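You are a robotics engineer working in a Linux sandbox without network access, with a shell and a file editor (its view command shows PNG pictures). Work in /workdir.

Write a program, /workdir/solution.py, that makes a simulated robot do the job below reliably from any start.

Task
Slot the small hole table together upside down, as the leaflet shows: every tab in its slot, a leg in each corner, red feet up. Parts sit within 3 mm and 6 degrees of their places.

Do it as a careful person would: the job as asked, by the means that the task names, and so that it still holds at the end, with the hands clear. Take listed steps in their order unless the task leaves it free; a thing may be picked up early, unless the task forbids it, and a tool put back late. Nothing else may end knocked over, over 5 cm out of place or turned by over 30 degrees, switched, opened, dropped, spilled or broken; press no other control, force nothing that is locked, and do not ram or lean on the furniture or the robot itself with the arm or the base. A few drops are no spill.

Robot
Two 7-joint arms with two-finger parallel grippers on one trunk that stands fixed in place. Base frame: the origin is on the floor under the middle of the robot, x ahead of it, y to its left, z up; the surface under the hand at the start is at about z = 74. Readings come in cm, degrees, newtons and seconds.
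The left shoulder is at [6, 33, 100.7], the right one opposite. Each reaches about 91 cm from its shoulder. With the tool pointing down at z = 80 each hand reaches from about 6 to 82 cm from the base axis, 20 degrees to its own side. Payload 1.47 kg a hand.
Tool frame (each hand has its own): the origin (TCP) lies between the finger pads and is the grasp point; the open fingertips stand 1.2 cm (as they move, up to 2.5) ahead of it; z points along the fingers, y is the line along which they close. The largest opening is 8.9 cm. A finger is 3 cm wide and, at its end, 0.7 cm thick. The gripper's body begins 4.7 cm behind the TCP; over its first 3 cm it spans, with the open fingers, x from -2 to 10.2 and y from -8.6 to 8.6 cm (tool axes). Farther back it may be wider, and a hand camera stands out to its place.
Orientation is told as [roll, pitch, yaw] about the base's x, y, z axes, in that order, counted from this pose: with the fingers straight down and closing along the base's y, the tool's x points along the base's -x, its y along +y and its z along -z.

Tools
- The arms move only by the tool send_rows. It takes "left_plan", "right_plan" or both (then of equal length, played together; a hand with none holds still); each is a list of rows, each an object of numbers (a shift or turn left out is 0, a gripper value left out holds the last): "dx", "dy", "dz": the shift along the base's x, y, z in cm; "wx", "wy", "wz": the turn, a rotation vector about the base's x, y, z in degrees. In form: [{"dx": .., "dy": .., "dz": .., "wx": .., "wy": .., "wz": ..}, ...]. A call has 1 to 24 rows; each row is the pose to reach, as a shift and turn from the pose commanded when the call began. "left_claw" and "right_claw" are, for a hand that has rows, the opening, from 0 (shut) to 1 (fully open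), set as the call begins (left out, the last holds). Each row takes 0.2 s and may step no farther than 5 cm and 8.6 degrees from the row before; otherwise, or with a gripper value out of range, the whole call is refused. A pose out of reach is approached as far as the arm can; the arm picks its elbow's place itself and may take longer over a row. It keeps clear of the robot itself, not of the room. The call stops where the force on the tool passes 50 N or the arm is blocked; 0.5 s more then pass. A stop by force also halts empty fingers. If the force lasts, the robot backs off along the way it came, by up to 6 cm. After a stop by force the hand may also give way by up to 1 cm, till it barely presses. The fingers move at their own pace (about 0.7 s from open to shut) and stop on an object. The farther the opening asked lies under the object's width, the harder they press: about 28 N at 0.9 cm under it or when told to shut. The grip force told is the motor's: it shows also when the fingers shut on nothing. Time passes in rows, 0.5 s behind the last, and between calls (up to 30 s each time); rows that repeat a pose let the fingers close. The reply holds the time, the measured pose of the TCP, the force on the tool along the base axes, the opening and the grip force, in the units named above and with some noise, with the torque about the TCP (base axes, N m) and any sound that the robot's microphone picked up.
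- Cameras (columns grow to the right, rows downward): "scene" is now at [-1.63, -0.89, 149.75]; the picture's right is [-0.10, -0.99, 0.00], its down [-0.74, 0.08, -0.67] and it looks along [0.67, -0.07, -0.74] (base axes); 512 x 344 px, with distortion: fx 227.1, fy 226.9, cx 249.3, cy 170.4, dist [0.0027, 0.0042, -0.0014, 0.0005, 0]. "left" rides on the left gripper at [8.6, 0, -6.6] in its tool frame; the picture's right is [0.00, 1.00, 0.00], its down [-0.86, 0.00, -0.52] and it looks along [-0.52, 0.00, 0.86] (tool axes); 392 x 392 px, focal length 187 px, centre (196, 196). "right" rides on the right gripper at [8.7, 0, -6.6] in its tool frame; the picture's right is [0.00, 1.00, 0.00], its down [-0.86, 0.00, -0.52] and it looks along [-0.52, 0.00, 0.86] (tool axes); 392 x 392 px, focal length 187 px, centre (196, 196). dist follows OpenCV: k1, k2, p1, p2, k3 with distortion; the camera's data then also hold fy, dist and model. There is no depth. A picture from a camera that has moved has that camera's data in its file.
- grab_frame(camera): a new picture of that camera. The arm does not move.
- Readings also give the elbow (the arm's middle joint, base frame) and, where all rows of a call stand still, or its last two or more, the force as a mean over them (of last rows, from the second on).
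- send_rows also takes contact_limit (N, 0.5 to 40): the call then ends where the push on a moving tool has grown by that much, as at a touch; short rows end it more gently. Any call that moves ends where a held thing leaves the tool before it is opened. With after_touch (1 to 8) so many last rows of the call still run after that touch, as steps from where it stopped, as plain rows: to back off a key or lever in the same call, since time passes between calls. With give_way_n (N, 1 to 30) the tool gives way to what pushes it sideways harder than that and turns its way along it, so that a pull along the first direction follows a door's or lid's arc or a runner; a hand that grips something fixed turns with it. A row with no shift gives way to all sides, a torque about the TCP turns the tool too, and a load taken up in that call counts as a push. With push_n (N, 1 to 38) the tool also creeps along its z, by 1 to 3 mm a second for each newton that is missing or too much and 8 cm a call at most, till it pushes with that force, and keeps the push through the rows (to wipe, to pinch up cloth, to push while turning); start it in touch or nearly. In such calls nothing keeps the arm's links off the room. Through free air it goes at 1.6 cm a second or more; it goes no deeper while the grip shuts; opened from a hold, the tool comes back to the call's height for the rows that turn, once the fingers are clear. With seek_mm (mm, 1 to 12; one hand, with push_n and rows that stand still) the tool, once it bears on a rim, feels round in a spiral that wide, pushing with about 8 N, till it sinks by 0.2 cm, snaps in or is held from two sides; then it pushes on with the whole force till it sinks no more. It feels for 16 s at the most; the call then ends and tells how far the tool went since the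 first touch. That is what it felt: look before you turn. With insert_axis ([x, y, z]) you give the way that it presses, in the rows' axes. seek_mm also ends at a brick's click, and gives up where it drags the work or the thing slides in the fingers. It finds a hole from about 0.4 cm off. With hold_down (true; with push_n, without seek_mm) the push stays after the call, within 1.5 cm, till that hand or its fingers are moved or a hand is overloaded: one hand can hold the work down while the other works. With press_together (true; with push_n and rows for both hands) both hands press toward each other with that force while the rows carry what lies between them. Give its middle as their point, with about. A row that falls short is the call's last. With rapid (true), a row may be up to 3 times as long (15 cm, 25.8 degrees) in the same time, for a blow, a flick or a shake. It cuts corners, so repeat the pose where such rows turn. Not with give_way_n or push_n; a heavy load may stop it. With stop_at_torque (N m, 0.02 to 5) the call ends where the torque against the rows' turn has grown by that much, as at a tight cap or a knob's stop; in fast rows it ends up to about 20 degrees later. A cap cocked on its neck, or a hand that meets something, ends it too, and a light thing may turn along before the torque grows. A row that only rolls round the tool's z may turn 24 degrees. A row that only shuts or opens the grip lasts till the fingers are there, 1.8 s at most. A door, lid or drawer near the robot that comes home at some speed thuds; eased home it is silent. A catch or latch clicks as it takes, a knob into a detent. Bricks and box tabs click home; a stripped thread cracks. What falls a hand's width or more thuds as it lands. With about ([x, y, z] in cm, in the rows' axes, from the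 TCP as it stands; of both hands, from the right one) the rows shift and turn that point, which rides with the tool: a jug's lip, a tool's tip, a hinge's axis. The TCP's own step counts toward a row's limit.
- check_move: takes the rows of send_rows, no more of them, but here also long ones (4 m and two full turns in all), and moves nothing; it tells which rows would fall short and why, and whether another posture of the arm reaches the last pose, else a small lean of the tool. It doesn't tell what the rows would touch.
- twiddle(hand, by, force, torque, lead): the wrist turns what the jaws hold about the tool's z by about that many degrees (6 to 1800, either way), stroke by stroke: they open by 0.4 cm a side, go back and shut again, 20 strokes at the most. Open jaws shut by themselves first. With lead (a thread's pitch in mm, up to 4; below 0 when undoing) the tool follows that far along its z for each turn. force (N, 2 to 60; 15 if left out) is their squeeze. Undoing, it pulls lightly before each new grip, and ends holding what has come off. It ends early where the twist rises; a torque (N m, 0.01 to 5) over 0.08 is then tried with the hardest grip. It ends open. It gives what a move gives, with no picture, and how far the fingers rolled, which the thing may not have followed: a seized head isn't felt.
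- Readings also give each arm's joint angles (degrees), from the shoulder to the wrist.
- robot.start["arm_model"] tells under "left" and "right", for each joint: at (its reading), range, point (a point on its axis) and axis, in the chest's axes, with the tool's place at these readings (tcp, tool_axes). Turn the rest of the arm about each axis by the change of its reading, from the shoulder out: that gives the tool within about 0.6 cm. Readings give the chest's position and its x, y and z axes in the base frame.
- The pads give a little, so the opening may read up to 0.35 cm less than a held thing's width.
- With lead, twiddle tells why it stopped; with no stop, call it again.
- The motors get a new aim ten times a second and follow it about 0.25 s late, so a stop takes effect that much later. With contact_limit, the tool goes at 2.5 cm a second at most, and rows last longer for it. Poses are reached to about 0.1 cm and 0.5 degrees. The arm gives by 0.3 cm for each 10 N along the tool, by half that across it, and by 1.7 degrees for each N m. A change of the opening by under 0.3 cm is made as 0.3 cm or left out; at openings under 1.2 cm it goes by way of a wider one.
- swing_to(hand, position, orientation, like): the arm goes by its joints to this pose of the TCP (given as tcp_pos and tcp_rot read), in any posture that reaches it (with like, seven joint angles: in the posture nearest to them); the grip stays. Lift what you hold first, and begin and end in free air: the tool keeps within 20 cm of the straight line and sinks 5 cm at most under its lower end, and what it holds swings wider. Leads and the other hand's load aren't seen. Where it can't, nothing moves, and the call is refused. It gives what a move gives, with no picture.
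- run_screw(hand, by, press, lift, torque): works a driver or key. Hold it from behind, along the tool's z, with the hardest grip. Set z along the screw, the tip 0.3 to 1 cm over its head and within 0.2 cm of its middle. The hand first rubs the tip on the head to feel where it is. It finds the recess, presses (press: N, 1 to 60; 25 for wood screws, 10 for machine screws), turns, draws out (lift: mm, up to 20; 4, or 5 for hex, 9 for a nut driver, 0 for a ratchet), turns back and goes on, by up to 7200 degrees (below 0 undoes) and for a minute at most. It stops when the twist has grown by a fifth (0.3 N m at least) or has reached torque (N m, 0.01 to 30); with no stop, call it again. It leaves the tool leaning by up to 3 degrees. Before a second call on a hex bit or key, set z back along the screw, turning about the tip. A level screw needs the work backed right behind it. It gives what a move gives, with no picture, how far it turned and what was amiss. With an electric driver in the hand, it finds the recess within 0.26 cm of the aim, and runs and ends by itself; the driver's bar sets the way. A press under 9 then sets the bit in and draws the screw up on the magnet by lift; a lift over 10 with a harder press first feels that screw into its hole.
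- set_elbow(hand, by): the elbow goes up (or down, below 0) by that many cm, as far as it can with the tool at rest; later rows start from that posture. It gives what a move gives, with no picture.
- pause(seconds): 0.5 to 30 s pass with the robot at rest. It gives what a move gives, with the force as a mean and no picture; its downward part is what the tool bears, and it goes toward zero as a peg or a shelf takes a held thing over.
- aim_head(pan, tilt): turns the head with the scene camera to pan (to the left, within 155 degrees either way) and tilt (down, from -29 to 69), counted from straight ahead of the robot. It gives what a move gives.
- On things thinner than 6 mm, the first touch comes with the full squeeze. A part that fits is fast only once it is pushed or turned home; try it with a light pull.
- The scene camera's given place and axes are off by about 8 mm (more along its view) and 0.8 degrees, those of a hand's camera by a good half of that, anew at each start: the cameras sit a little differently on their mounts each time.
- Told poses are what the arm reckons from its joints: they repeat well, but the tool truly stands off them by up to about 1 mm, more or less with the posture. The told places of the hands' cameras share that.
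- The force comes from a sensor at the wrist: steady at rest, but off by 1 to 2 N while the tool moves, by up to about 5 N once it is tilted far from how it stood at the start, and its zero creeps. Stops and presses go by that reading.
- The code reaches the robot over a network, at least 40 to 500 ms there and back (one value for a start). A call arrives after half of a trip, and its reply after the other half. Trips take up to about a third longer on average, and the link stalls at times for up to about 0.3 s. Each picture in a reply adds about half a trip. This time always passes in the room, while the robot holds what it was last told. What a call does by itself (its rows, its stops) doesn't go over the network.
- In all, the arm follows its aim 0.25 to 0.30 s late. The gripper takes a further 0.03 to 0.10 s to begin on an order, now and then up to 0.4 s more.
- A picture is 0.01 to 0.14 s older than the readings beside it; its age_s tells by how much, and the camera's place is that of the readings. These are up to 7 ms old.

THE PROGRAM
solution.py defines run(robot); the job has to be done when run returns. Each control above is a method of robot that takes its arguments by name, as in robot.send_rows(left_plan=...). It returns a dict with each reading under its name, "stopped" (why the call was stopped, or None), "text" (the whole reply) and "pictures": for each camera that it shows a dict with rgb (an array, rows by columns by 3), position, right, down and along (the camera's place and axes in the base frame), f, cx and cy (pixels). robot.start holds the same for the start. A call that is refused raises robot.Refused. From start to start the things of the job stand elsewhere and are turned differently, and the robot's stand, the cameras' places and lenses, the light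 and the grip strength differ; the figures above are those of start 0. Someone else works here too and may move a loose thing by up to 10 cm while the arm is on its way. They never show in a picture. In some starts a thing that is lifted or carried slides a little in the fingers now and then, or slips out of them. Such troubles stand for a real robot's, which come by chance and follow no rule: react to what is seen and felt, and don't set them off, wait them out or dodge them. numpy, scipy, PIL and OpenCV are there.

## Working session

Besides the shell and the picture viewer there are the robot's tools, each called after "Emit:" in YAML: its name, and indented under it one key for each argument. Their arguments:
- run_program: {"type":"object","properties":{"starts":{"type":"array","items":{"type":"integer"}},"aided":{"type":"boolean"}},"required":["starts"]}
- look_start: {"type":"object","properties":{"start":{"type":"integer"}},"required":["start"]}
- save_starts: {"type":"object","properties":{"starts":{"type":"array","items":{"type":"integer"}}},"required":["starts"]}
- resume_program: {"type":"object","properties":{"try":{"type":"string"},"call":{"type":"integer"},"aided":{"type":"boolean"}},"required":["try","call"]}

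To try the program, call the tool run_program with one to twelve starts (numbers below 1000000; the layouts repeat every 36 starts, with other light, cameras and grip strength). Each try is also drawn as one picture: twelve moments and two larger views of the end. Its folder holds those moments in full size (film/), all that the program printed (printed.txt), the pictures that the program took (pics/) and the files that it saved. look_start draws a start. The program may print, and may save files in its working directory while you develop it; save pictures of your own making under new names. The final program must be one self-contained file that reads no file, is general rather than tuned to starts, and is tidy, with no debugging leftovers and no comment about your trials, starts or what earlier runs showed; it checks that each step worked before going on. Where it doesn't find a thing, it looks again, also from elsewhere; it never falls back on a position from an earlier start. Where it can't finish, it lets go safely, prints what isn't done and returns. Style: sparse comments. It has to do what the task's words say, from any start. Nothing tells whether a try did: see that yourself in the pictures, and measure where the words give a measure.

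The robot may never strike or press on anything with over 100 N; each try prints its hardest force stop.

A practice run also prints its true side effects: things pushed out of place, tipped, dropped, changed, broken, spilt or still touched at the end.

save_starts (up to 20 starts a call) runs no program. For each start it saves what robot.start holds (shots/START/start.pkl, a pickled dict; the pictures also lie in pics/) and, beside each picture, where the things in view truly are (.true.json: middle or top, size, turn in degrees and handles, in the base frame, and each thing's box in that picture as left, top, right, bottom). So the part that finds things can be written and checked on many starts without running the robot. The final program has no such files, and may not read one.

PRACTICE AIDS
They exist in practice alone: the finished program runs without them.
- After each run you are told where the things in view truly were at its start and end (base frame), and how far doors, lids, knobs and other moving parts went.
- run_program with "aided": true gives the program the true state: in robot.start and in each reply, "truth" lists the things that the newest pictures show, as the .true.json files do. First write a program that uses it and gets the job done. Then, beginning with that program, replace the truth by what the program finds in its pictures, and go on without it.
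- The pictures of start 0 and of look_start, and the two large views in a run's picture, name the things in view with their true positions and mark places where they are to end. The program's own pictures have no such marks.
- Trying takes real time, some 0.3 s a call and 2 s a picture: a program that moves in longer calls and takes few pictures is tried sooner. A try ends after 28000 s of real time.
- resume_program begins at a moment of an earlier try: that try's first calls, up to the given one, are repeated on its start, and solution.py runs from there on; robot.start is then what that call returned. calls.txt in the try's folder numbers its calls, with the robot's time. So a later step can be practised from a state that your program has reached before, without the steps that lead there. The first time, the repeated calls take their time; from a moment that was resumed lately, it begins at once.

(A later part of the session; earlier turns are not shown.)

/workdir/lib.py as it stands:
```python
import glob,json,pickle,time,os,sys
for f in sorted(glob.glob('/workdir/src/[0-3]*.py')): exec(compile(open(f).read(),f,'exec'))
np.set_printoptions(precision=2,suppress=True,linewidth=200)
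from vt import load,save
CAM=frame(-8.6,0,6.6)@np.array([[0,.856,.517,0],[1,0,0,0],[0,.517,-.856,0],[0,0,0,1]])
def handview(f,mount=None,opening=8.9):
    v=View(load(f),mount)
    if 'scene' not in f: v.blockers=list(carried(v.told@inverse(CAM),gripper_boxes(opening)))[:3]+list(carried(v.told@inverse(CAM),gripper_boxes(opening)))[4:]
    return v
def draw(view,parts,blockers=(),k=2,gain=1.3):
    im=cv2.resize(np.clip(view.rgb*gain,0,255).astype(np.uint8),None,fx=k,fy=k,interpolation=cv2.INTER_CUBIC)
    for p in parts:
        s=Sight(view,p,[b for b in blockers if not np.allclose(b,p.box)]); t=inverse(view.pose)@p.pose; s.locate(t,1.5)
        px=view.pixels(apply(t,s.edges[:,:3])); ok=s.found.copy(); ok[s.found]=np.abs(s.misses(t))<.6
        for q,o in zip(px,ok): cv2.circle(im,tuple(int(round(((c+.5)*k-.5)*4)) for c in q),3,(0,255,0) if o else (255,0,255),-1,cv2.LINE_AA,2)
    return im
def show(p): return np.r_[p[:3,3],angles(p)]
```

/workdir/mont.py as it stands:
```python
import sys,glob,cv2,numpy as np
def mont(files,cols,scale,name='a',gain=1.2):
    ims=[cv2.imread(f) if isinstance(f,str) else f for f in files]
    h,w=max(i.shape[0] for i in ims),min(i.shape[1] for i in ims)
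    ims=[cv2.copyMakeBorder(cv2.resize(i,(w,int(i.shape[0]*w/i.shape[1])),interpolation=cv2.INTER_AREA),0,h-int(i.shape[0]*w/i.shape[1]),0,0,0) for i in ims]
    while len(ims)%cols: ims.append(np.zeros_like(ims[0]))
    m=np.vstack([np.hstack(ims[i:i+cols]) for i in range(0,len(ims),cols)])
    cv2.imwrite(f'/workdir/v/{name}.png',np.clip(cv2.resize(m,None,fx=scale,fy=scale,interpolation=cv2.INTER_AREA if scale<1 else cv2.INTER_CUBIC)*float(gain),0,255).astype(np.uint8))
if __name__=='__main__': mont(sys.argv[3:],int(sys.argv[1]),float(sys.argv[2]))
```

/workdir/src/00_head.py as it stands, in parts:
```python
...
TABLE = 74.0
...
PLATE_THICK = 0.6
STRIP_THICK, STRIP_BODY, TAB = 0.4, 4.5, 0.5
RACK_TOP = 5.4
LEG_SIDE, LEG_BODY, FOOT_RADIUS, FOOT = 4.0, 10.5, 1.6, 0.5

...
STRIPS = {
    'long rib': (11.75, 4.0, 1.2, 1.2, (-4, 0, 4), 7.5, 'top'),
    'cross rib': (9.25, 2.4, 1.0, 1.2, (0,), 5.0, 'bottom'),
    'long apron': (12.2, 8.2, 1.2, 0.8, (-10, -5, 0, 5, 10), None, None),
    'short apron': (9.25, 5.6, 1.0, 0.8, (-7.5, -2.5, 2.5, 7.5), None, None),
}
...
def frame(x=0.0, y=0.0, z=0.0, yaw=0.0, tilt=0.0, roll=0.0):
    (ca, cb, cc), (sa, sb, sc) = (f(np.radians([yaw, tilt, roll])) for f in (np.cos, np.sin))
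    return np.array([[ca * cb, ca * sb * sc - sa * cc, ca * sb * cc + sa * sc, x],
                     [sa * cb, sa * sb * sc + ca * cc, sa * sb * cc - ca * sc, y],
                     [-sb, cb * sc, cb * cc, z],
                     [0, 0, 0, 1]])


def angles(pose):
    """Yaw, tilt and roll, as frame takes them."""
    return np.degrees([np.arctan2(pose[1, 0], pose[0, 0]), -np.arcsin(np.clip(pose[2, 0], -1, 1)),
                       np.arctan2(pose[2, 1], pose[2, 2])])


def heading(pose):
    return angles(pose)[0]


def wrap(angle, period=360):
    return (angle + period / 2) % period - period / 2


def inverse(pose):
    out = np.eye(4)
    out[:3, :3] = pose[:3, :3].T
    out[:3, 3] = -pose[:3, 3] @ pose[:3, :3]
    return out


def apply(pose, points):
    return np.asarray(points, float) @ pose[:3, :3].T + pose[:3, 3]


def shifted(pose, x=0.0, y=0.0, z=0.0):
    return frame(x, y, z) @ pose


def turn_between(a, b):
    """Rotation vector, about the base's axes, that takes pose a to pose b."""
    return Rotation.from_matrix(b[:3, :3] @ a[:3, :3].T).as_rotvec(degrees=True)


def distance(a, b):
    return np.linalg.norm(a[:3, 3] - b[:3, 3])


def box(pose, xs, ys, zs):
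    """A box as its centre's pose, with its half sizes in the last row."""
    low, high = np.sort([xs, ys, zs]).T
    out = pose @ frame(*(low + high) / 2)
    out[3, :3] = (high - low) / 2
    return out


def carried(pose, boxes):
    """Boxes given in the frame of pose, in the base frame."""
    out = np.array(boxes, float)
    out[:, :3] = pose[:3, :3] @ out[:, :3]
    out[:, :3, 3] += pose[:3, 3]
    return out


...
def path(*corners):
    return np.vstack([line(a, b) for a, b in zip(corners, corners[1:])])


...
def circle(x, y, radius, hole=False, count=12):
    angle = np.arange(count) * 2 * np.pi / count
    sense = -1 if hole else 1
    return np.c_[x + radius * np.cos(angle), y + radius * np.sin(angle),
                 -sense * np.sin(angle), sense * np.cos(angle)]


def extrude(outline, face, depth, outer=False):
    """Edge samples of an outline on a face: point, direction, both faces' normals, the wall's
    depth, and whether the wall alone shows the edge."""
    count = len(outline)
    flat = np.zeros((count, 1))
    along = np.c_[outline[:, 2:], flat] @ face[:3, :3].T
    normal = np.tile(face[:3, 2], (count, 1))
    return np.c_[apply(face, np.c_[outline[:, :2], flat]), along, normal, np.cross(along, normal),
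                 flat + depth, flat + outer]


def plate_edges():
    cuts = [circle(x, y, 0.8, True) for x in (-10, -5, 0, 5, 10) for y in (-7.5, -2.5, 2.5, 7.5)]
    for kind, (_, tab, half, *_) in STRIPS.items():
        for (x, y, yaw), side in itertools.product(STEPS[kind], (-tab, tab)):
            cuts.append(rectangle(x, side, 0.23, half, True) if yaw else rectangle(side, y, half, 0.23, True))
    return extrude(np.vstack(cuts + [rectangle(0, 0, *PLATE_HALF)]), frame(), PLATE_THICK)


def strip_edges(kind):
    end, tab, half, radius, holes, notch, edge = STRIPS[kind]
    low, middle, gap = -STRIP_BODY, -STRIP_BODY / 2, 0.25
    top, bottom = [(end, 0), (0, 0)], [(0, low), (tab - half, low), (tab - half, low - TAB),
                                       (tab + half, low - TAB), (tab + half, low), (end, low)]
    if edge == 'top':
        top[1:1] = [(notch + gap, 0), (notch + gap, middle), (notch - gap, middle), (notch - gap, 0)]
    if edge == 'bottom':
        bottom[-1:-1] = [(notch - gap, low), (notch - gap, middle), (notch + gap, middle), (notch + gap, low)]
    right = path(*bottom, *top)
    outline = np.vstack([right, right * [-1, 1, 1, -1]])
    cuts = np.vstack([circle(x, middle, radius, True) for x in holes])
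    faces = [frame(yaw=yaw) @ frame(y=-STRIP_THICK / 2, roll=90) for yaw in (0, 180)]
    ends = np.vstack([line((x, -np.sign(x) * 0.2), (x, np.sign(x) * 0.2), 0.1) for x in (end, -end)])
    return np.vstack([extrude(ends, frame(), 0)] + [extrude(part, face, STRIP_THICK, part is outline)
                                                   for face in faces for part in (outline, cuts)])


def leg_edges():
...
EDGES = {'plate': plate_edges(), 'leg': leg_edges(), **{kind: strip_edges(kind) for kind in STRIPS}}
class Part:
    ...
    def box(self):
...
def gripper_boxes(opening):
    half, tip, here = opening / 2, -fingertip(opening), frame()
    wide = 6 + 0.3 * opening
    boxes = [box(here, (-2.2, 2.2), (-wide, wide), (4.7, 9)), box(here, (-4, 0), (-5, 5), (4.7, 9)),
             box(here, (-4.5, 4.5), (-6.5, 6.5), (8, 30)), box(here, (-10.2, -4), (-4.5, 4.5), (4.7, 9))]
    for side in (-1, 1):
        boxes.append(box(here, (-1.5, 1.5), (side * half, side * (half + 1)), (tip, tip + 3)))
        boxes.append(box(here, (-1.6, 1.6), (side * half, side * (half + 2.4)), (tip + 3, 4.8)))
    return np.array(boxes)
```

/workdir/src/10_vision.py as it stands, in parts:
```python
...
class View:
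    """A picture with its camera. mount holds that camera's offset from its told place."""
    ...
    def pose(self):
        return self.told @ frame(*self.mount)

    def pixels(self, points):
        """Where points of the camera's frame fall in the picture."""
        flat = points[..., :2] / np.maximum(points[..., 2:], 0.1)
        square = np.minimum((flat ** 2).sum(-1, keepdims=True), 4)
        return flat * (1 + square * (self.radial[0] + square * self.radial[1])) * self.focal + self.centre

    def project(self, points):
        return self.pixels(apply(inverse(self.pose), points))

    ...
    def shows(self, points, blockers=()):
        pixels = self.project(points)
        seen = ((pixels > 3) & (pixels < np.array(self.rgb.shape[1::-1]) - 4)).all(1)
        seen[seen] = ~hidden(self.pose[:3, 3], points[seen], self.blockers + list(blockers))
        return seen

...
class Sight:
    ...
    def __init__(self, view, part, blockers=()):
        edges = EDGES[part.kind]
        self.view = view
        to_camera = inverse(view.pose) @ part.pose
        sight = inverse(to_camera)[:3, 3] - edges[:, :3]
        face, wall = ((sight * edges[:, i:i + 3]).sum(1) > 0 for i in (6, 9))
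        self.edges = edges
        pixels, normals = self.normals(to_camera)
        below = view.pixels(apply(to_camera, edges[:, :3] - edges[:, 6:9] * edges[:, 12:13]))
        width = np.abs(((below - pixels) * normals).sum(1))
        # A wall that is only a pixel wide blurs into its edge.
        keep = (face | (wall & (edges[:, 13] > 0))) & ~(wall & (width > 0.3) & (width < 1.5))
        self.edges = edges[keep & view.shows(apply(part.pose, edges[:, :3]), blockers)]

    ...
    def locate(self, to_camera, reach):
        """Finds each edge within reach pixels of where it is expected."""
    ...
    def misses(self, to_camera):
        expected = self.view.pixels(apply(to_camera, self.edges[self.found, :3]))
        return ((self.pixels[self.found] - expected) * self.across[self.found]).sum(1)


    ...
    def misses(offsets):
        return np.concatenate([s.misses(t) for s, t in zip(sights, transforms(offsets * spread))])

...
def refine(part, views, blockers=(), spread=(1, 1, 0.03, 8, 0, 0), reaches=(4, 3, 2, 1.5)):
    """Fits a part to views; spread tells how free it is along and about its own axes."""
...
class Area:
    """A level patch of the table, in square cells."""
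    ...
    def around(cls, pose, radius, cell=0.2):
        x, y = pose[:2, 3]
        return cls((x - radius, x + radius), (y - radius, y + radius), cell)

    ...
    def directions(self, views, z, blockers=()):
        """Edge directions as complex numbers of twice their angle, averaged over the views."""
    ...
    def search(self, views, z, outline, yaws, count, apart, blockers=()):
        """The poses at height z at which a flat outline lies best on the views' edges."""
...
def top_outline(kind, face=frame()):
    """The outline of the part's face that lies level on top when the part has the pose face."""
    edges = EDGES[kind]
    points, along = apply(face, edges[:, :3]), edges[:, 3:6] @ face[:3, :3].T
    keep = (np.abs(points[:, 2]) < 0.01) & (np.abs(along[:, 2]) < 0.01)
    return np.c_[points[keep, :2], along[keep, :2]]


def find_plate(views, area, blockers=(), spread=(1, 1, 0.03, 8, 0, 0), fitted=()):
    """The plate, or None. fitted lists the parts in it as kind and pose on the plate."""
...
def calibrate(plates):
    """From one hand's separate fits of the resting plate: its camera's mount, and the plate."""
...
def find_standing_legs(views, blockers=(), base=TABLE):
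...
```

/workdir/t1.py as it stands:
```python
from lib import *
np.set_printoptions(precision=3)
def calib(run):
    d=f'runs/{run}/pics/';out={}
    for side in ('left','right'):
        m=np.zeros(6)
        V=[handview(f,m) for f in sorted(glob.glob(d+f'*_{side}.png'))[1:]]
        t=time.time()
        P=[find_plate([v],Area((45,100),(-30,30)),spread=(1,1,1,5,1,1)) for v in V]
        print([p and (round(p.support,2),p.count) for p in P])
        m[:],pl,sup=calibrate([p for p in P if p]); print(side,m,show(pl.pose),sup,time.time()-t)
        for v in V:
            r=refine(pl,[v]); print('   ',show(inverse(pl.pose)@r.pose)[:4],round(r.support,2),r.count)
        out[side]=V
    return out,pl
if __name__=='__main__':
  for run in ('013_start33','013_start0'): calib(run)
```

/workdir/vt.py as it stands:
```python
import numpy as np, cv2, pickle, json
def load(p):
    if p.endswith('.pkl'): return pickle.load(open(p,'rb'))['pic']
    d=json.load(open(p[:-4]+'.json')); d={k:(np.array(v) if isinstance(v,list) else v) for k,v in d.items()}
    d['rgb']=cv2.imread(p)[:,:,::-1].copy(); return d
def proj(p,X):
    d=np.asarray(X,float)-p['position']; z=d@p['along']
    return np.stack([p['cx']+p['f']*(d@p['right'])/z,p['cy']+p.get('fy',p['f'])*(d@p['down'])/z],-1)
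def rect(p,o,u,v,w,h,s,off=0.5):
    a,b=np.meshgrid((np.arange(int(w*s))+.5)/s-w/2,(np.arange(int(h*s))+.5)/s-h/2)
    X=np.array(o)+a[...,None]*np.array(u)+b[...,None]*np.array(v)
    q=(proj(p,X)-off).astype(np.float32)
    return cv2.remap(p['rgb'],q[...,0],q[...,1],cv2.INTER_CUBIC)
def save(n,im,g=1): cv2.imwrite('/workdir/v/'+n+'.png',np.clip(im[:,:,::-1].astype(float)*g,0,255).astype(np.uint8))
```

View /workdir/v/a.png

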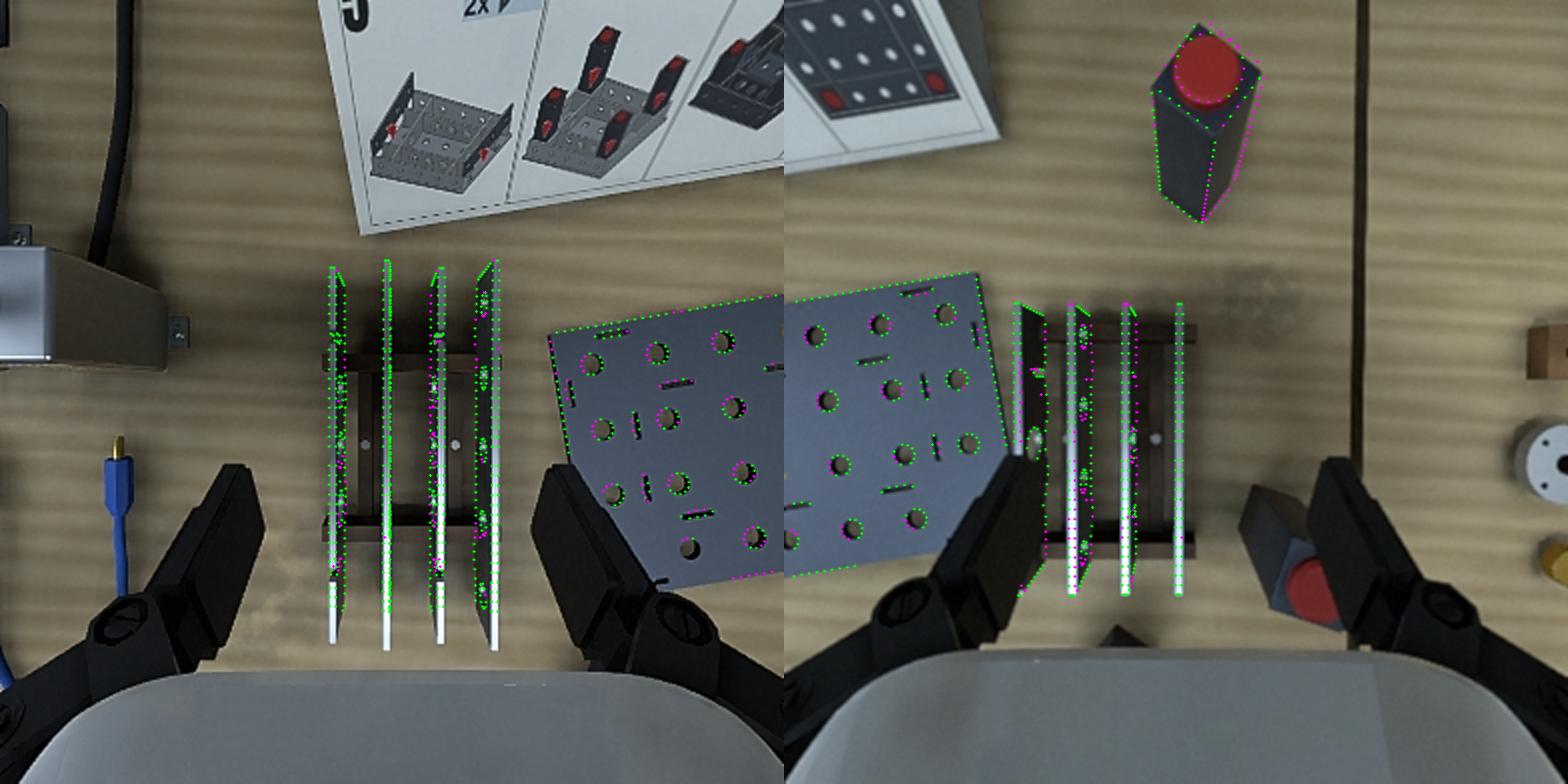

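```bash
cd /workdir && grep -h -A0 -o '"name": "square tube leg"[^}]*' shots/0/pics/000_scene.true.json | head -2; python3 - <<'E'
import json
print([t for t in json.load(open('/workdir/shots/0/pics/000_scene.true.json'))['things'] if 'leg' in t['name']][0])
E
cat > t3.py <<'E'
from t1 import *
import io,contextlib
D=[]
for run in ('013_start33','013_start0'):
    with contextlib.redirect_stdout(io.StringIO()): V,pl=calib(run)
    A=V['left']+V['right']
    for l in find_standing_legs(A,[pl.box]): D.append((A,l))
import lib
def score(b,r,f,side=4.0):
    lib.LEG_BODY,lib.FOOT_RADIUS,lib.FOOT,lib.LEG_SIDE=b,r,f,side; lib.EDGES['leg']=lib.leg_edges(); o=[]
    for A,l in D:
        p=l.pose.copy();p[2,3]=74+b+f; q=refine(Part('leg',p),A,(),(.5,.5,.03,5,0,0)); o.append(q.support)
    return np.mean(o)
for b in (10,10.1,10.2,10.3,10.4,10.5,10.6): print(b,[round(score(b,r,11-b),3) for r in (1.4,1.5,1.6,1.7)])
A,l=D[0]; ims=[]
for A,l in D[:5]:
  for v in A:
    q=v.project(l.pose[:3,3]-[0,0,3]).astype(int)
    if 45<q[0]<345 and 45<q[1]<290 and len(ims)<10: ims.append(cv2.resize(v.rgb[q[1]-45:q[1]+45,q[0]-45:q[0]+45],None,fx=3,fy=3,interpolation=cv2.INTER_CUBIC))
save('a',np.hstack(ims[:5]),1.7)
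E
python3 t3.py
```

```text
"name": "square tube leg", "centre": [58.9, -9.7, 79.5], "size": [4.0, 4.0, 11.0], "yaw": -29.0, "tilt": 0, "foot_top_z": [74.0, 85.0], "box": [248, 160, 261, 185]
"name": "square tube leg", "centre": [74.3, -34.4, 79.5], "size": [4.0, 4.0, 11.0], "yaw": -100.0, "tilt": 0, "foot_top_z": [74.0, 85.0], "box": [298, 132, 311, 155]
{'name': 'square tube leg', 'centre': [58.9, -9.7, 79.5], 'size': [4.0, 4.0, 11.0], 'yaw': -29.0, 'tilt': 0, 'foot_top_z': [74.0, 85.0], 'box': [248, 160, 261, 185]}
10 [np.float64(0.578), np.float64(0.558), np.float64(0.543), np.float64(0.553)]
10.1 [np.float64(0.59), np.float64(0.563), np.float64(0.568), np.float64(0.562)]
10.2 [np.float64(0.591), np.float64(0.567), np.float64(0.543), np.float64(0.555)]
10.3 [np.float64(0.577), np.float64(0.552), np.float64(0.551), np.float64(0.552)]
10.4 [np.float64(0.568), np.float64(0.541), np.float64(0.53), np.float64(0.548)]
10.5 [np.float64(0.542), np.float64(0.535), np.float64(0.527), np.float64(0.524)]
10.6 [np.float64(0.543), np.float64(0.51), np.float64(0.519), np.float64(0.521)]
```

View /workdir/v/a.png

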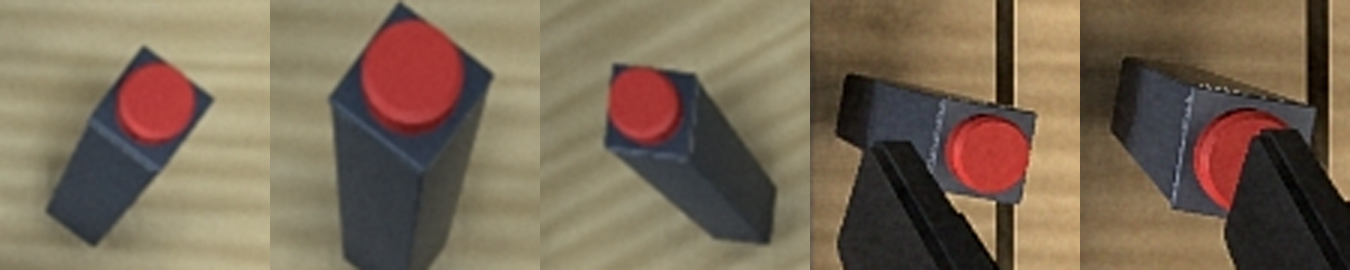

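```bash
cd /workdir && python3 - <<'E'
s=open('src/00_head.py').read()
a=s.index('def extrude(');b=s.index('def plate_edges')
s=s[:a]+'''def extrude(outline, face, depth, shown=(1, 0, 1)):
    """Edge samples of an outline on a face: point, direction, the normals of face and wall, the
    wall's depth, and whether the edge shows when the eye sees the face, the wall, or both."""
    count = len(outline)
    flat = np.zeros((count, 1))
    along = np.c_[outline[:, 2:], flat] @ face[:3, :3].T
    normal = np.tile(face[:3, 2], (count, 1))
    return np.c_[apply(face, np.c_[outline[:, :2], flat]), along, normal, np.cross(along, normal),
                 flat + depth, flat, flat + shown]


'''+s[b:]
a=s.index("    return np.vstack([extrude(ends");b=s.index('EDGES = ')
s=s[:a]+'''    return np.vstack([extrude(ends, frame(), 0)] + [extrude(cuts, face, STRIP_THICK) for face in faces]
                     + [extrude(outline, face, STRIP_THICK, (1, 1, 1)) for face in faces])


def leg_edges():
    half, contour = LEG_SIDE / 2, (1, 1, 0)
    side = path((-half, -LEG_BODY), (half, -LEG_BODY), (half, 0), (-half, 0))
    faces = [frame(yaw=yaw) @ frame(y=-half, z=-FOOT, roll=90) for yaw in (0, 90, 180, 270)]
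    foot = circle(0, 0, FOOT_RADIUS, count=20)
    return np.vstack([extrude(foot, frame(z=-0.1), 0, (1, 0, 0)), extrude(foot, frame(z=-FOOT), 0, (0, 1, 1))]
                     + [extrude(side, face, LEG_SIDE, contour) for face in faces])


'''+s[b:]
s=s.replace("box(here, (-4, 0), (-5, 5), (4.7, 9))","box(here, (-3.8, 0), (-6, 6), (5.2, 9))")
open('src/00_head.py','w').write(s)
s=open('src/10_vision.py').read()
s=s.replace("""        # A wall that is only a pixel wide blurs into its edge.
        keep = (face | (wall & (edges[:, 13] > 0))) & ~(wall & (width > 0.3) & (width < 1.5))
""","""        keep = edges[np.arange(len(edges)), 13 + face + 2 * wall] > 0
        # A wall that is only a pixel wide blurs into its edge.
        keep &= ~(wall & (width > 0.3) & (width < 1.5))
""")
open('src/10_vision.py','w').write(s)
s=open('t3.py').read()
a=s.index('for b in (10,');s=s[:a]+'''for b in (9.9,10,10.1,10.2,10.3,10.4): print(b,np.array([score(b,r,11-b) for r in (1.4,1.5,1.6,1.7)]),np.array([score(b,1.6,11-b,sd) for sd in (3.8,3.9,4,4.1)]))
'''
open('t3.py','w').write(s)
E
python3 t3.py
```

```text
9.9 [0.527 0.549 0.51  0.508] [0.773 0.724 0.51  0.427]
10 [0.545 0.54  0.511 0.51 ] [0.778 0.716 0.511 0.424]
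10.1 [0.56  0.564 0.534 0.525] [0.78  0.717 0.534 0.428]
10.2 [0.555 0.587 0.537 0.524] [0.773 0.754 0.537 0.435]
10.3 [0.519 0.57  0.554 0.524] [0.815 0.786 0.554 0.456]
10.4 [0.521 0.543 0.522 0.515] [0.86  0.803 0.522 0.464]
```

```bash
cd /workdir && python3 - <<'E'
s=open('t3.py').read()
a=s.index('for b in (9.9,');s=s[:a]+'''for b in (10.2,10.3,10.4,10.5,10.6): print(b,np.array([score(b,r,11-b,3.8) for r in (1.4,1.5,1.6,1.7)]),np.array([score(b,1.5,11-b,sd) for sd in (3.6,3.7,3.8,3.9)]))
score(10.4,1.5,.6,3.8)
R=[]
for A,l in D:
    p=l.pose.copy();p[2,3]=85; q=refine(Part('leg',p),A,(),(.5,.5,.03,5,0,0))
    for s in q.sights:
        t=inverse(s.view.pose)@q.pose; s.locate(t,3); e=s.edges[s.found]; m=s.misses(t)
        out=np.c_[e[:,:2],0*e[:,0]];out/=np.linalg.norm(out,axis=1,keepdims=True)
        k=((s.view.pixels(apply(t,e[:,:3]+.01*out))-s.view.pixels(apply(t,e[:,:3])))*s.across[s.found]).sum(1)/.01
        R.append(np.c_[e[:,2],np.abs(e[:,5]),np.hypot(e[:,0],e[:,1])<1.55,m/k][np.abs(k)>2])
R=np.vstack(R)
for lo in range(-11,0): u=(R[:,1]>.5)&(R[:,0]>lo)&(R[:,0]<=lo+1); print('vert',lo,u.sum(),np.median(R[u,3]).round(3))
for nm,u in dict(top=(R[:,1]<.5)&(R[:,0]>-1)&(R[:,2]==0),bot=(R[:,1]<.5)&(R[:,0]<-9),ft=(R[:,2]==1)&(R[:,0]>-.2),fb=(R[:,2]==1)&(R[:,0]<-.2)).items(): print(nm,u.sum(),np.percentile(R[u,3],[25,50,75]))
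'''
open('t3.py','w').write(s)
E
python3 t3.py
```

```text
10.2 [0.775 0.803 0.773 0.733] [0.464 0.611 0.803 0.775]
10.3 [0.769 0.825 0.815 0.741] [0.51  0.642 0.825 0.772]
10.4 [0.768 0.801 0.86  0.762] [0.518 0.666 0.801 0.744]
10.5 [0.793 0.794 0.851 0.799] [0.527 0.662 0.794 0.73 ]
10.6 [0.794 0.803 0.821 0.799] [0.529 0.648 0.803 0.747]
vert -11 72 -0.005
vert -10 140 -0.001
vert -9 65 -0.002
vert -8 121 0.011
vert -7 104 0.007
vert -6 47 0.013
vert -5 83 0.022
vert -4 74 0.02
vert -3 31 0.017
vert -2 49 0.02
vert -1 0 nan
top 98 [-0.008  0.029  0.089]
bot 348 [-0.009  0.026  0.06 ]
ft 90 [0.015 0.054 0.109]
fb 128 [-0.058  0.067  0.101]
numpy/_core/fromnumeric.py:3860: RuntimeWarning: Mean of empty slice.
  return _methods._mean(a, axis=axis, dtype=dtype,
numpy/_core/_methods.py:144: RuntimeWarning: invalid value encountered in scalar divide
  ret = ret.dtype.type(ret / rcount)
```

```bash
cd /workdir && sed -i 's/LEG_SIDE, LEG_BODY, FOOT_RADIUS, FOOT = 4.0, 10.5, 1.6, 0.5/LEG_SIDE, LEG_BODY, FOOT_RADIUS, FOOT = 4.0, 10.4, 1.6, 0.6/; s/half, contour = LEG_SIDE \/ 2, (1, 1, 0)/half, contour = LEG_SIDE \/ 2 - 0.085, (1, 1, 0)/' src/00_head.py && cat >> src/10_vision.py <<'E'

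def merit(part):
    """Edges that agree, less those that don't."""
    return part.count * (2 - 1 / max(part.support, 0.01))


def find_upright_strips(views, area, top, kinds, count, blockers=()):
    """Strips that stand on edge with their top at that height, the clearest first."""
    lines = [pose for pose, score in area.search(views, top, top_outline('short apron'), np.arange(0, 180, 1.5),
                                                 count, (14, 1.5), blockers) if score > 0.4]
    strips = []
    for pose in lines:
        others = [Part('short apron', other).box for other in lines if other is not pose] + list(blockers)
        near = sorted(views, key=lambda view: -view.shows(apply(pose, EDGES['short apron'][:, :3]), others).sum()
                      / distance(view.pose, pose))[:5]
        fits = []
        for kind in kinds:
            slack = STRIPS[kind][0] - 8.5
            tries = [refine(Part(kind, pose @ frame(x)), near, others, (0.6, 0.2, 0.05, 2, 0, 0), (3, 1.5))
                     for x in np.linspace(-slack, slack, int(2 * slack) + 1)]
            fits.append(refine(max(tries, key=merit), views, others, (0.3, 0.2, 0.05, 2, 0, 0), (2, 1.5)))
        strips.append(max(fits, key=merit))
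    return sorted((strip for strip in strips if strip.support > 0.55), key=lambda strip: -strip.support)

E
cat > src/20_arm.py <<'E'

# ---------------------------------------------------------------- arms

ROW_KEYS = ('dx', 'dy', 'dz', 'wx', 'wy', 'wz')
FULL_OPENING = 8.9
ARM_LENGTH, WRIST_BACK, WRIST_ASIDE = 64.9, 24.7, 7.6
CAMERA = frame(-8.6, 0, 6.6)


class Trouble(Exception):
    """A step that can't be done as things stand."""


class Hand:
    def __init__(self, robot, side):
        self.robot, self.side = robot, side
        self.outward = 1 if side == 'left' else -1
        self.shoulder = np.add(robot.start['chest position'], robot.start['arm_model'][side]['point'][0])
        self.home = frame(*self.shoulder[:2] + (32, 15 * self.outward), TABLE + 38, 180 + 20 * self.outward)
        self.mount = np.zeros(6)
        self.opening = FULL_OPENING
        self.read(robot.start)
        self.aim = self.pose

    def read(self, reply):
        roll, tilt, yaw = reply[self.side + '_tcp_rot']
        self.pose = frame(*reply[self.side + '_tcp_pos'], yaw, tilt, roll)
        self.force = np.array(reply[self.side + '_contact_force'])
        self.torque = np.array(reply[self.side + '_torque'])
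        self.width = reply[self.side + '_grip_width']
        self.joints = np.array(reply[self.side + '_joint angles'])
        self.stopped = reply['stopped']

    def bearing(self, pose):
        x, y, _ = apply(pose, (0, 0, WRIST_BACK)) - self.shoulder
        return np.degrees(np.arctan2(y, x))

    def reserve(self, pose):
        """How far inside its reach the arm is at a pose; below 0 outside, or where the wrist would wind up."""
        x, y, z = apply(inverse(pose), self.shoulder) - (0, 0, WRIST_BACK)
        stretch = np.hypot(z, np.hypot(x, y) - WRIST_ASIDE)
        winding = abs(wrap(heading(pose) - self.bearing(pose) - 180))
        return min(ARM_LENGTH - stretch, stretch - 22, (125 - winding) / 3)

    def way(self, start, goal, step=4.5, turn=8):
        """Poses from start to goal; the hand turns the way round that doesn't wind up its wrist."""
        ends = np.array([np.r_[pose[:3, 3], angles(pose)] for pose in (start, goal)])
        if np.linalg.norm(turn_between(start, goal)) > 30:
            for end, pose in zip(ends, (start, goal)):
                end[3] = self.bearing(pose) + (end[3] - self.bearing(pose)) % 360
        else:
            ends[1, 3:] = ends[0, 3:] + wrap(ends[1, 3:] - ends[0, 3:])
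        for count in itertools.count(max(1, int(np.ceil(distance(start, goal) / step)))):
            poses = [frame(*values) for values in np.linspace(*ends, count + 1)]
            if all(np.linalg.norm(turn_between(*pair)) <= turn for pair in zip(poses, poses[1:])):
                return poses[1:]

    def play(self, poses, opening=None, **options):
        """Goes through poses, counted from the last aim. Returns whether it got through."""
        if opening is not None:
            self.opening = opening
            options[self.side + '_claw'] = min(1.0, opening / FULL_OPENING)
        for first in range(0, len(poses), 24):
            rows = [np.r_[(pose - self.aim)[:3, 3], turn_between(self.aim, pose)] for pose in poses[first:first + 24]]
            options[self.side + '_plan'] = [dict(zip(ROW_KEYS, row.tolist())) for row in rows]
            self.read(self.robot.send_rows(**options))
            self.aim = self.pose if self.stopped else poses[first + len(rows) - 1]
            if self.stopped:
                return False
        return True

    def move(self, *goals, step=4.5, opening=None, **options):
        """Goes along straight lines, starting in free air."""
        self.aim = self.pose
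        ends = (self.aim,) + goals
        poses = [pose for pair in zip(ends, ends[1:]) for pose in self.way(*pair, step)]
        # The motors take whole steps of 1 mm and half a degree.
        last = frame(*self.aim[:3, 3] + np.round((poses[-1] - self.aim)[:3, 3], 1))
        turn = np.round(2 * turn_between(self.aim, poses[-1])) / 2
        last[:3, :3] = Rotation.from_rotvec(turn, degrees=True).as_matrix() @ self.aim[:3, :3]
        return self.play(poses[:-1] + [last], opening, **options)

    def at(self, pose):
        return distance(self.pose, pose) < 0.4 and np.linalg.norm(turn_between(self.pose, pose)) < 2

    def swing(self, goal):
        """Goes by the joints into the posture with the elbow up."""
        yaw, tilt, roll = angles(goal).tolist()
        like = [-self.outward * self.bearing(goal) - 20, 30, 35, 100, -25, 60, 0]
        self.read(self.robot.swing_to(hand=self.side, position=goal[:3, 3].tolist(),
                                      orientation=[roll, tilt, yaw], like=[float(a) for a in like]))
        self.aim = self.pose

    def grip(self, opening):
        self.play([self.aim], opening)

    def rest(self, seconds=0.5):
        self.read(self.robot.pause(seconds=seconds))

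    def boxes(self):
        return carried(self.pose, gripper_boxes(self.width))

    def look(self):
        picture = self.robot.grab_frame(camera=self.side)['pictures'][self.side]
        view = View(picture, self.mount, np.delete(self.boxes(), 3, 0))
        view.hand = self.pose
        return view

    def viewpoint(self, target, yaw, tilt, away):
        """A pose from which the camera sees target, drawn in toward the shoulder as far as needed."""
        pose = frame(*target, yaw, tilt) @ frame(tilt=-31) @ frame(z=away) @ frame(tilt=31) @ inverse(CAMERA)
        inward = (self.shoulder - pose[:3, 3])[:2]
        for _ in range(40):
            if self.reserve(pose) > 2:
                return pose
            pose = shifted(pose, *inward / np.linalg.norm(inward))
        return None

E
cat > devtail.py <<'E'

# ---- dev helpers
import pickle
np.set_printoptions(precision=2,suppress=True,linewidth=200)
LOG=open('log.txt','a',buffering=1)
def log(*a): print(*a,file=LOG)
def show(p): return np.r_[p[:3,3],angles(p)]
def keep(name,o): pickle.dump(o,open(name+'.pkl','wb'))
def hs(h,tag=''): log(tag,show(h.pose),'F',h.force,'T',h.torque,'w',h.width,(h.stopped or '')[:110])
def slim(v): return dict(v.__dict__,rgb=v.rgb.astype(np.uint8),mount=v.mount.copy())
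E
cat > build.sh <<'E'
#!/bin/bash
# usage: build.sh [tail files]
cd /workdir; cat src/[0-3]*.py "$@" > solution.py; python3 -m py_compile solution.py && wc -l solution.py
E
chmod +x build.sh
cat > e1.py <<'E'
def survey(robot):
    H=[Hand(robot,s) for s in ('left','right')]
    for h in H:
        up=h.pose.copy(); up[2,3]=h.home[2,3]
        h.move(up, frame(*h.home[:3,3],heading(h.pose)))
    for h in H: h.swing(h.home); log(h.joints)
    robot.aim_head(pan=0,tilt=45)
    sc=View(robot.grab_frame(camera='scene')['pictures']['scene'])
    c=Area((30,100),(-50,50),.4).search([sc],TABLE+PLATE_THICK,top_outline('plate'),range(0,180,3),1,2)[0][0]
    views=[]
    for h in H:
        s=h.outward; P=[]
        for off,yaw,tilt,away in [((0,0),180,30,30),((0,0),180-s*90,30,27),((0,0),180-s*50,0,27),((-4,0),180+s*45,15,28),((-10,8),180,10,34),((0,14),180,30,28),((0,30),180,30,28)]:
            p=h.viewpoint(c[:3,3]+[off[0],s*off[1],0],yaw,tilt,away)
            if p is None: log('no view',yaw); continue
            h.move(p); log(show(p),h.at(p),round(h.reserve(p),1),h.joints)
            v=h.look(); views.append(v)
            pl=find_plate([v],Area.around(c,8),spread=(1,1,1,5,1,1))
            if pl: P.append(pl)
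        h.mount[:],plate,sup=calibrate(P); log('mount',h.mount,show(plate.pose),sup,len(P)); h.plate=plate
        h.move(h.home)
    legs=find_standing_legs(views+[sc][:0],[plate.box])
    strips=find_upright_strips(views,Area.around(plate.pose,45),TABLE+RACK_TOP,STRIPS,10,[l.box for l in legs])
    for p in legs+strips: log(p.kind,show(p.pose)[:4],round(p.support,2),p.count)
    keep('survey',dict(views=[slim(v) for v in views],scene=slim(sc)))
    return H,plate,legs,strips
E
cat > e2.py <<'E'
def run(robot):
    survey(robot)
E
./build.sh devtail.py e1.py e2.py
```

```text
664 solution.py
```

Emit:
run_program:
  starts: [2,27]

```text
start 2: the program ran to its end; ended at 66 s after 36 calls; force stops 0; side effects: none; picture: runs/014_start2/film.png
truly, at the start (base frame, cm): slotted hole plate middle [54.7, 6.8, 74.3], turned -91.0 degrees; long rib middle [57.0, 32.6, 76.9], turned 0.0 degrees; long apron middle [57.0, 29.2, 76.9], turned 0.0 degrees; long rib middle [57.0, 25.8, 76.9], turned 0.0 degrees; long apron middle [57.0, 22.4, 76.9], turned 0.0 degrees; cross rib middle [57.0, -13.4, 76.9], turned 0.0 degrees; short apron middle [57.0, -16.8, 76.9], turned 0.0 degrees; cross rib middle [57.0, -20.2, 76.9], turned 0.0 degrees; short apron middle [57.0, -23.6, 76.9], turned 0.0 degrees; square tube leg middle [71.4, -32.5, 79.5], turned -6.0 degrees; square tube leg middle [38.3, -8.7, 79.5], turned 50.0 degrees; square tube leg middle [39.4, 23.1, 79.5], turned -42.0 degrees; square tube leg middle [38.0, 3.9, 79.5], turned -76.0 degrees; blue plug middle [54.7, 49.3, 74.8], turned -90.0 degrees; blue hose middle [43.5, 54.5, 74.5]; knurled nut middle [47.6, -53.0, 74.8], turned -90.0 degrees
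truly, at the end (base frame, cm): slotted hole plate middle [54.7, 6.8, 74.3], turned -91.0 degrees; long rib middle [57.0, 32.6, 76.9], turned 0.0 degrees; long apron middle [57.0, 29.2, 76.9], turned 0.0 degrees; long rib middle [57.0, 25.8, 76.9], turned 0.0 degrees; long apron middle [57.0, 22.4, 76.9], turned 0.0 degrees; cross rib middle [57.0, -13.4, 76.9], turned 0.0 degrees; short apron middle [57.0, -16.8, 76.9], turned 0.0 degrees; cross rib middle [57.0, -20.2, 76.9], turned 0.0 degrees; short apron middle [57.0, -23.6, 76.9], turned 0.0 degrees; square tube leg middle [71.4, -32.5, 79.5], turned -6.0 degrees; square tube leg middle [38.3, -8.7, 79.5], turned 50.0 degrees; square tube leg middle [39.4, 23.1, 79.5], turned -42.0 degrees; square tube leg middle [38.0, 3.9, 79.5], turned -76.0 degrees; blue hose middle [43.5, 54.5, 74.5]; knurled nut middle [47.6, -53.0, 74.8], turned -90.0 degrees; knurled nut middle [47.6, -60.0, 74.8], turned -90.0 degrees

start 27: the program ran to its end; ended at 61 s after 36 calls; force stops 0; side effects: none; picture: runs/014_start27/film.png
truly, at the start (base frame, cm): slotted hole plate middle [58.8, 8.5, 74.3], turned -85.0 degrees; long rib middle [57.0, 37.6, 76.9], turned 0.0 degrees; long apron middle [57.0, 34.2, 76.9], turned 0.0 degrees; long rib middle [57.0, 30.8, 76.9], turned 0.0 degrees; long apron middle [57.0, 27.4, 76.9], turned 0.0 degrees; cross rib middle [57.0, -8.4, 76.9], turned 0.0 degrees; short apron middle [57.0, -11.8, 76.9], turned 0.0 degrees; cross rib middle [57.0, -15.2, 76.9], turned 0.0 degrees; short apron middle [57.0, -18.6, 76.9], turned 0.0 degrees; square tube leg middle [43.1, -5.9, 79.5], turned 100.0 degrees; square tube leg middle [80.3, -24.1, 79.5],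 turned -13.0 degrees; square tube leg middle [42.8, 16.8, 79.5], turned -145.0 degrees; square tube leg middle [56.4, -24.2, 79.5], turned 124.0 degrees; knurled nut middle [47.6, -48.0, 74.8], turned -90.0 degrees; pipe flange middle [55.4, -47.0, 74.9], turned -90.0 degrees
truly, at the end (base frame, cm): slotted hole plate middle [58.8, 8.5, 74.3], turned -85.0 degrees; long rib middle [57.0, 37.6, 76.9], turned 0.0 degrees; long apron middle [57.0, 34.2, 76.9], turned 0.0 degrees; long rib middle [57.0, 30.8, 76.9], turned 0.0 degrees; long apron middle [57.0, 27.4, 76.9], turned 0.0 degrees; cross rib middle [57.0, -8.4, 76.9], turned 0.0 degrees; short apron middle [57.0, -11.8, 76.9], turned 0.0 degrees; cross rib middle [57.0, -15.2, 76.9], turned 0.0 degrees; short apron middle [57.0, -18.6, 76.9], turned 0.0 degrees; square tube leg middle [43.1, -5.9, 79.5], turned 100.0 degrees; square tube leg middle [80.3, -24.1, 79.5], turned -13.0 degrees; square tube leg middle [42.8, 16.8, 79.5], turned -145.0 degrees; square tube leg middle [56.4, -24.2, 79.5], turned 124.0 degrees; knurled nut middle [47.6, -48.0, 74.8], turned -90.0 degrees; knurled nut middle [47.6, -55.0, 74.8], turned -90.0 degrees; blue hose middle [43.5, 59.5, 74.5]
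```

```bash
cd /workdir && cat runs/014_start2/log.txt; tail -14 runs/014_start27/log.txt; grep mount runs/014_start27/log.txt
```

```text
[-24.8 -23.   -0.4 114.3  -0.1  88.9  -5.3]
[-24.4 -23.3  -0.5 114.6  -0.3  88.7  -4.7]
[ 50.78   6.    94.58 180.    30.     0.  ] True 15.3 [-30.   -4.1  64.3 131.9 -29.7  27.8  58.9]
[54.4   9.68 91.58 90.   30.    0.  ] True 15.9 [-19.8  13.9  38.3 117.4  28.4  46.  -92.2]
[ 57.81   1.94  91.14 130.     0.     0.  ] True 10.0 [ 14.4  30.7  21.4  86.4 -11.9  65.6 -11.3]
[  51.19    6.79   92.91 -135.     15.      0.  ] True 14.3 [ 27.6  10.3   8.8 112.3 -20.1  56.8  92.5]
[ 49.26  14.    98.35 180.    10.     0.  ] True 19.4 [ 20.8  -6.3   4.6 123.9  -5.1  53.5  27.9]
[ 50.74  20.    92.58 180.    30.     0.  ] True 7.8 [ 12.  -11.7   4.3 148.  -25.4  15.8  38.7]
[ 50.74  36.    92.58 180.    30.     0.  ] True 5.6 [ 14.6 -16.4 -20.9 153.3 -12.2  12.4   4.2]
mount [ 0.06 -0.56  0.17 -0.21  0.17 -0.04] [54.85  6.82 74.63 88.52 -0.    0.  ] 0.8987444309437019 7
[ 50.78   6.    94.58 180.    30.     0.  ] True 19.5 [ -3.9  21.6  56.5 110.4 -55.8  49.7  82.8]
[ 54.4    2.32  91.58 -90.    30.     0.  ] True 17.5 [-35.6  60.3  82.8 106.5 -46.7  48.9 -32.1]
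[  57.81   10.06   91.14 -130.      0.      0.  ] True 3.3 [ 13.6  57.2  54.8  57.1 -43.9  83.7   7.3]
[ 51.19   5.21  92.91 135.    15.     0.  ] True 11.1 [ 12.3  32.   43.4  89.1 -38.1  72.7 110.2]
[ 49.26  -2.    98.35 180.    10.     0.  ] True 17.7 [-20.7  11.1  62.6 109.7 -19.2  58.7  49.7]
[ 50.74  -8.    92.58 180.    30.     0.  ] True 13.5 [-29.2  -4.   60.6 135.9 -32.1  23.1  59.2]
[ 50.74 -24.    92.58 180.    30.     0.  ] True 6.6 [-12.7 -15.1  25.9 151.3  -0.7  13.2  14.7]
mount [ 0.04  0.3  -0.45 -0.52 -0.13  0.33] [54.81  6.73 74.63 88.52 -0.    0.  ] 0.8776832725799919 7
leg [38.08  3.85 84.95 15.33] 0.67 379
leg [38.41 -8.74 84.93 49.8 ] 0.68 322
leg [39.45 23.12 84.9  47.76] 0.79 360
leg [ 71.36 -32.56  85.01  -6.51] 0.87 96
long rib [57.14 32.66 79.36  0.03] 0.77 558
long apron [57.12 29.25 79.32 -0.01] 0.72 935
long apron [57.1  22.42 79.38 -0.02] 0.68 1340
long rib [57.12 25.83 79.37  0.02] 0.67 1031
long apron [ 18.6   46.72  79.37 130.81] 0.64 62
long apron [ 59.58 -23.64  79.36   0.04] 0.61 357
[ 53.26  -0.8   98.35 180.    10.     0.  ] True 14.2 [-11.1  21.   55.4  99.4 -26.8  63.2  52.6]
[ 54.74  -6.8   92.58 180.    30.     0.  ] True 17.3 [-16.5   8.6  48.5 125.4 -45.8  30.1  66.8]
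[ 54.74 -22.8   92.58 180.    30.     0.  ] True 10.6 [-22.8  -7.   35.  142.9  -9.3  13.8  21.5]
mount [-0.55  0.57 -0.31  0.14  0.14  0.21] [58.85  8.54 74.58 94.48 -0.    0.  ] 0.9623023915687069 7
leg [42.91 16.9  84.95 35.33] 0.74 479
leg [43.13 -5.77 84.91 10.41] 0.75 423
leg [ 56.45 -24.16  84.91  33.14] 0.76 175
long rib [57.04 37.71 79.4   0.03] 0.9 450
cross rib [ 57.08 -15.17  79.33  -0.03] 0.8 680
long apron [57.04 34.3  79.43  0.04] 0.67 473
long rib [57.07 30.91 79.4   0.07] 0.64 651
long apron [57.06 27.51 79.39  0.02] 0.6 1072
long apron [ 54.57 -18.55  79.35  -0.12] 0.57 518
cross rib [56.51 -8.36 79.34 -0.01] 0.56 735
mount [ 0.09  0.03  0.3  -0.31  0.94  0.44] [58.8   8.66 74.62 94.54 -0.    0.  ] 0.9435096153846154 7
mount [-0.55  0.57 -0.31  0.14  0.14  0.21] [58.85  8.54 74.58 94.48 -0.    0.  ] 0.9623023915687069 7
```

```bash
cd /workdir && python3 mont.py 4 0.85 $(ls runs/014_start2/pics/*right.png | tail -4) $(ls runs/014_start27/pics/*right.png | tail -4)
```

```text
(no output)
```

View /workdir/v/a.png

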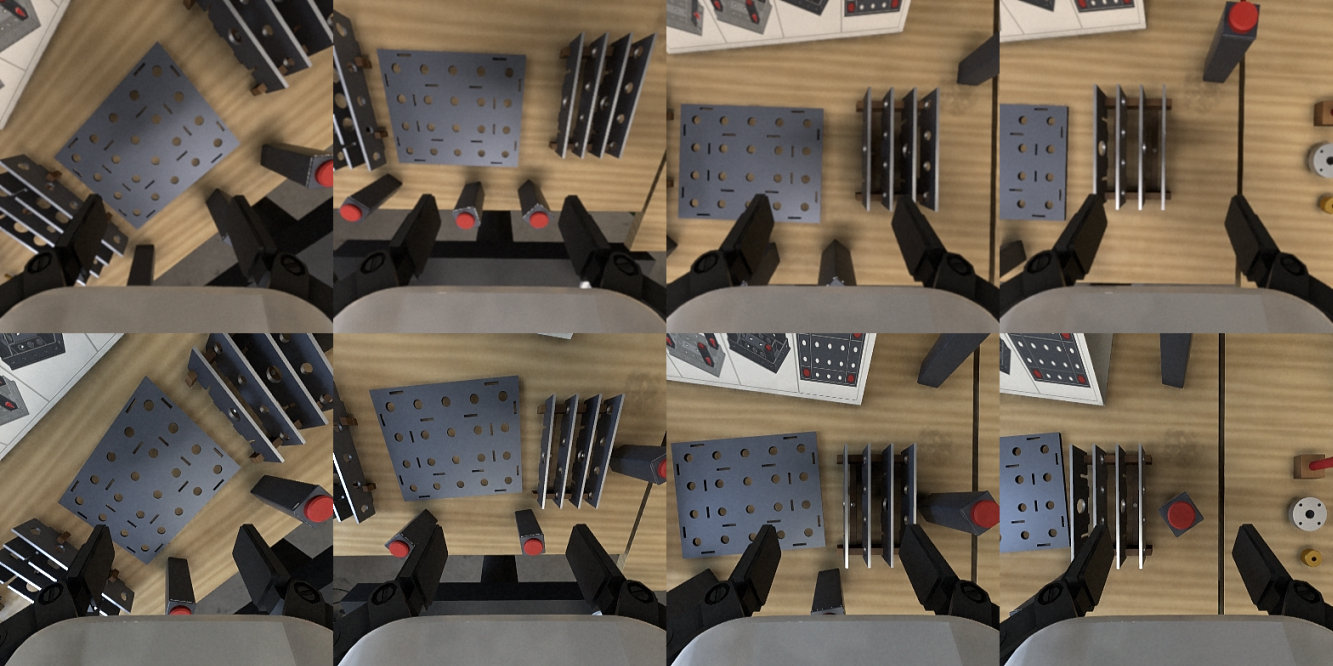

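```bash
cd /workdir && cat >> lib.py <<'E'
def unslim(d):
    v=View.__new__(View); v.__dict__.update(d); v.rgb=v.rgb.astype(np.float32); return v
def pk(f): return pickle.load(open(f,'rb'))
E
cat > t4.py <<'E'
from lib import *
for run in ('014_start2','014_start27'):
    V=[unslim(d) for d in pk(f'runs/{run}/survey.pkl')['views']]
    A=Area((10,100),(-40,50))
    for p,s in A.search(V,79.4,top_outline('short apron'),np.arange(0,180,1.5),14,(14,1.5)): print(show(p)[:4],round(s,2))
    A=Area((40,75),(-32,44),.15)
    d=A.directions(V,79.4); im=np.dstack([np.abs(d)*255]*3)
    P=[A.picture(v,79.4) for v in V]; m=sum(p*s[...,None] for p,s in P)/np.maximum(sum(s for p,s in P),1)[...,None]
    save('a' if run[-1]=='2' else 'b',np.vstack([im,m*1.4]))
E
python3 t4.py; python3 mont.py 2 1.2 v/a.png v/b.png
```

```text
[ 57.  -16.8  79.4   0. ] 0.89
[ 57.  -13.4  79.4   0. ] 0.88
[ 57.  -20.2  79.4   0. ] 0.87
[54.  22.4 79.4  0. ] 0.86
[60.2 29.2 79.4  0. ] 0.86
[ 59.8 -35.   79.4   0. ] 0.84
[ 57.  -23.6  79.4   0. ] 0.84
[55.2 25.8 79.4  0. ] 0.84
[59.  32.6 79.4  0. ] 0.77
[ 20.4  43.8  79.4 132. ] 0.65
[ 16.6  41.2  79.4 136.5] 0.59
[73.8 -9.2 79.4 94.5] 0.53
[ 36.6 -22.   79.4  90. ] 0.51
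[72.  10.  79.4 96. ] 0.5
[57.  -8.4 79.4  0. ] 0.85
[ 57.2 -15.2  79.4   0. ] 0.85
[ 57.  -11.6  79.4   0. ] 0.84
[60.2 34.4 79.4  0. ] 0.84
[ 57.2 -18.6  79.4   0. ] 0.83
[60.2 27.4 79.4  0. ] 0.82
[59.  31.  79.4  0. ] 0.81
[55.  37.8 79.4  0. ] 0.76
[ 66.  -31.   79.4   0. ] 0.68
[75.2 17.2 79.4 82.5] 0.55
[ 51.6 -30.6  79.4   0. ] 0.54
[23.6  9.4 79.4 90. ] 0.52
[ 23.6 -11.2  79.4  90. ] 0.51
[73.2  0.6 79.4 84. ] 0.5
```

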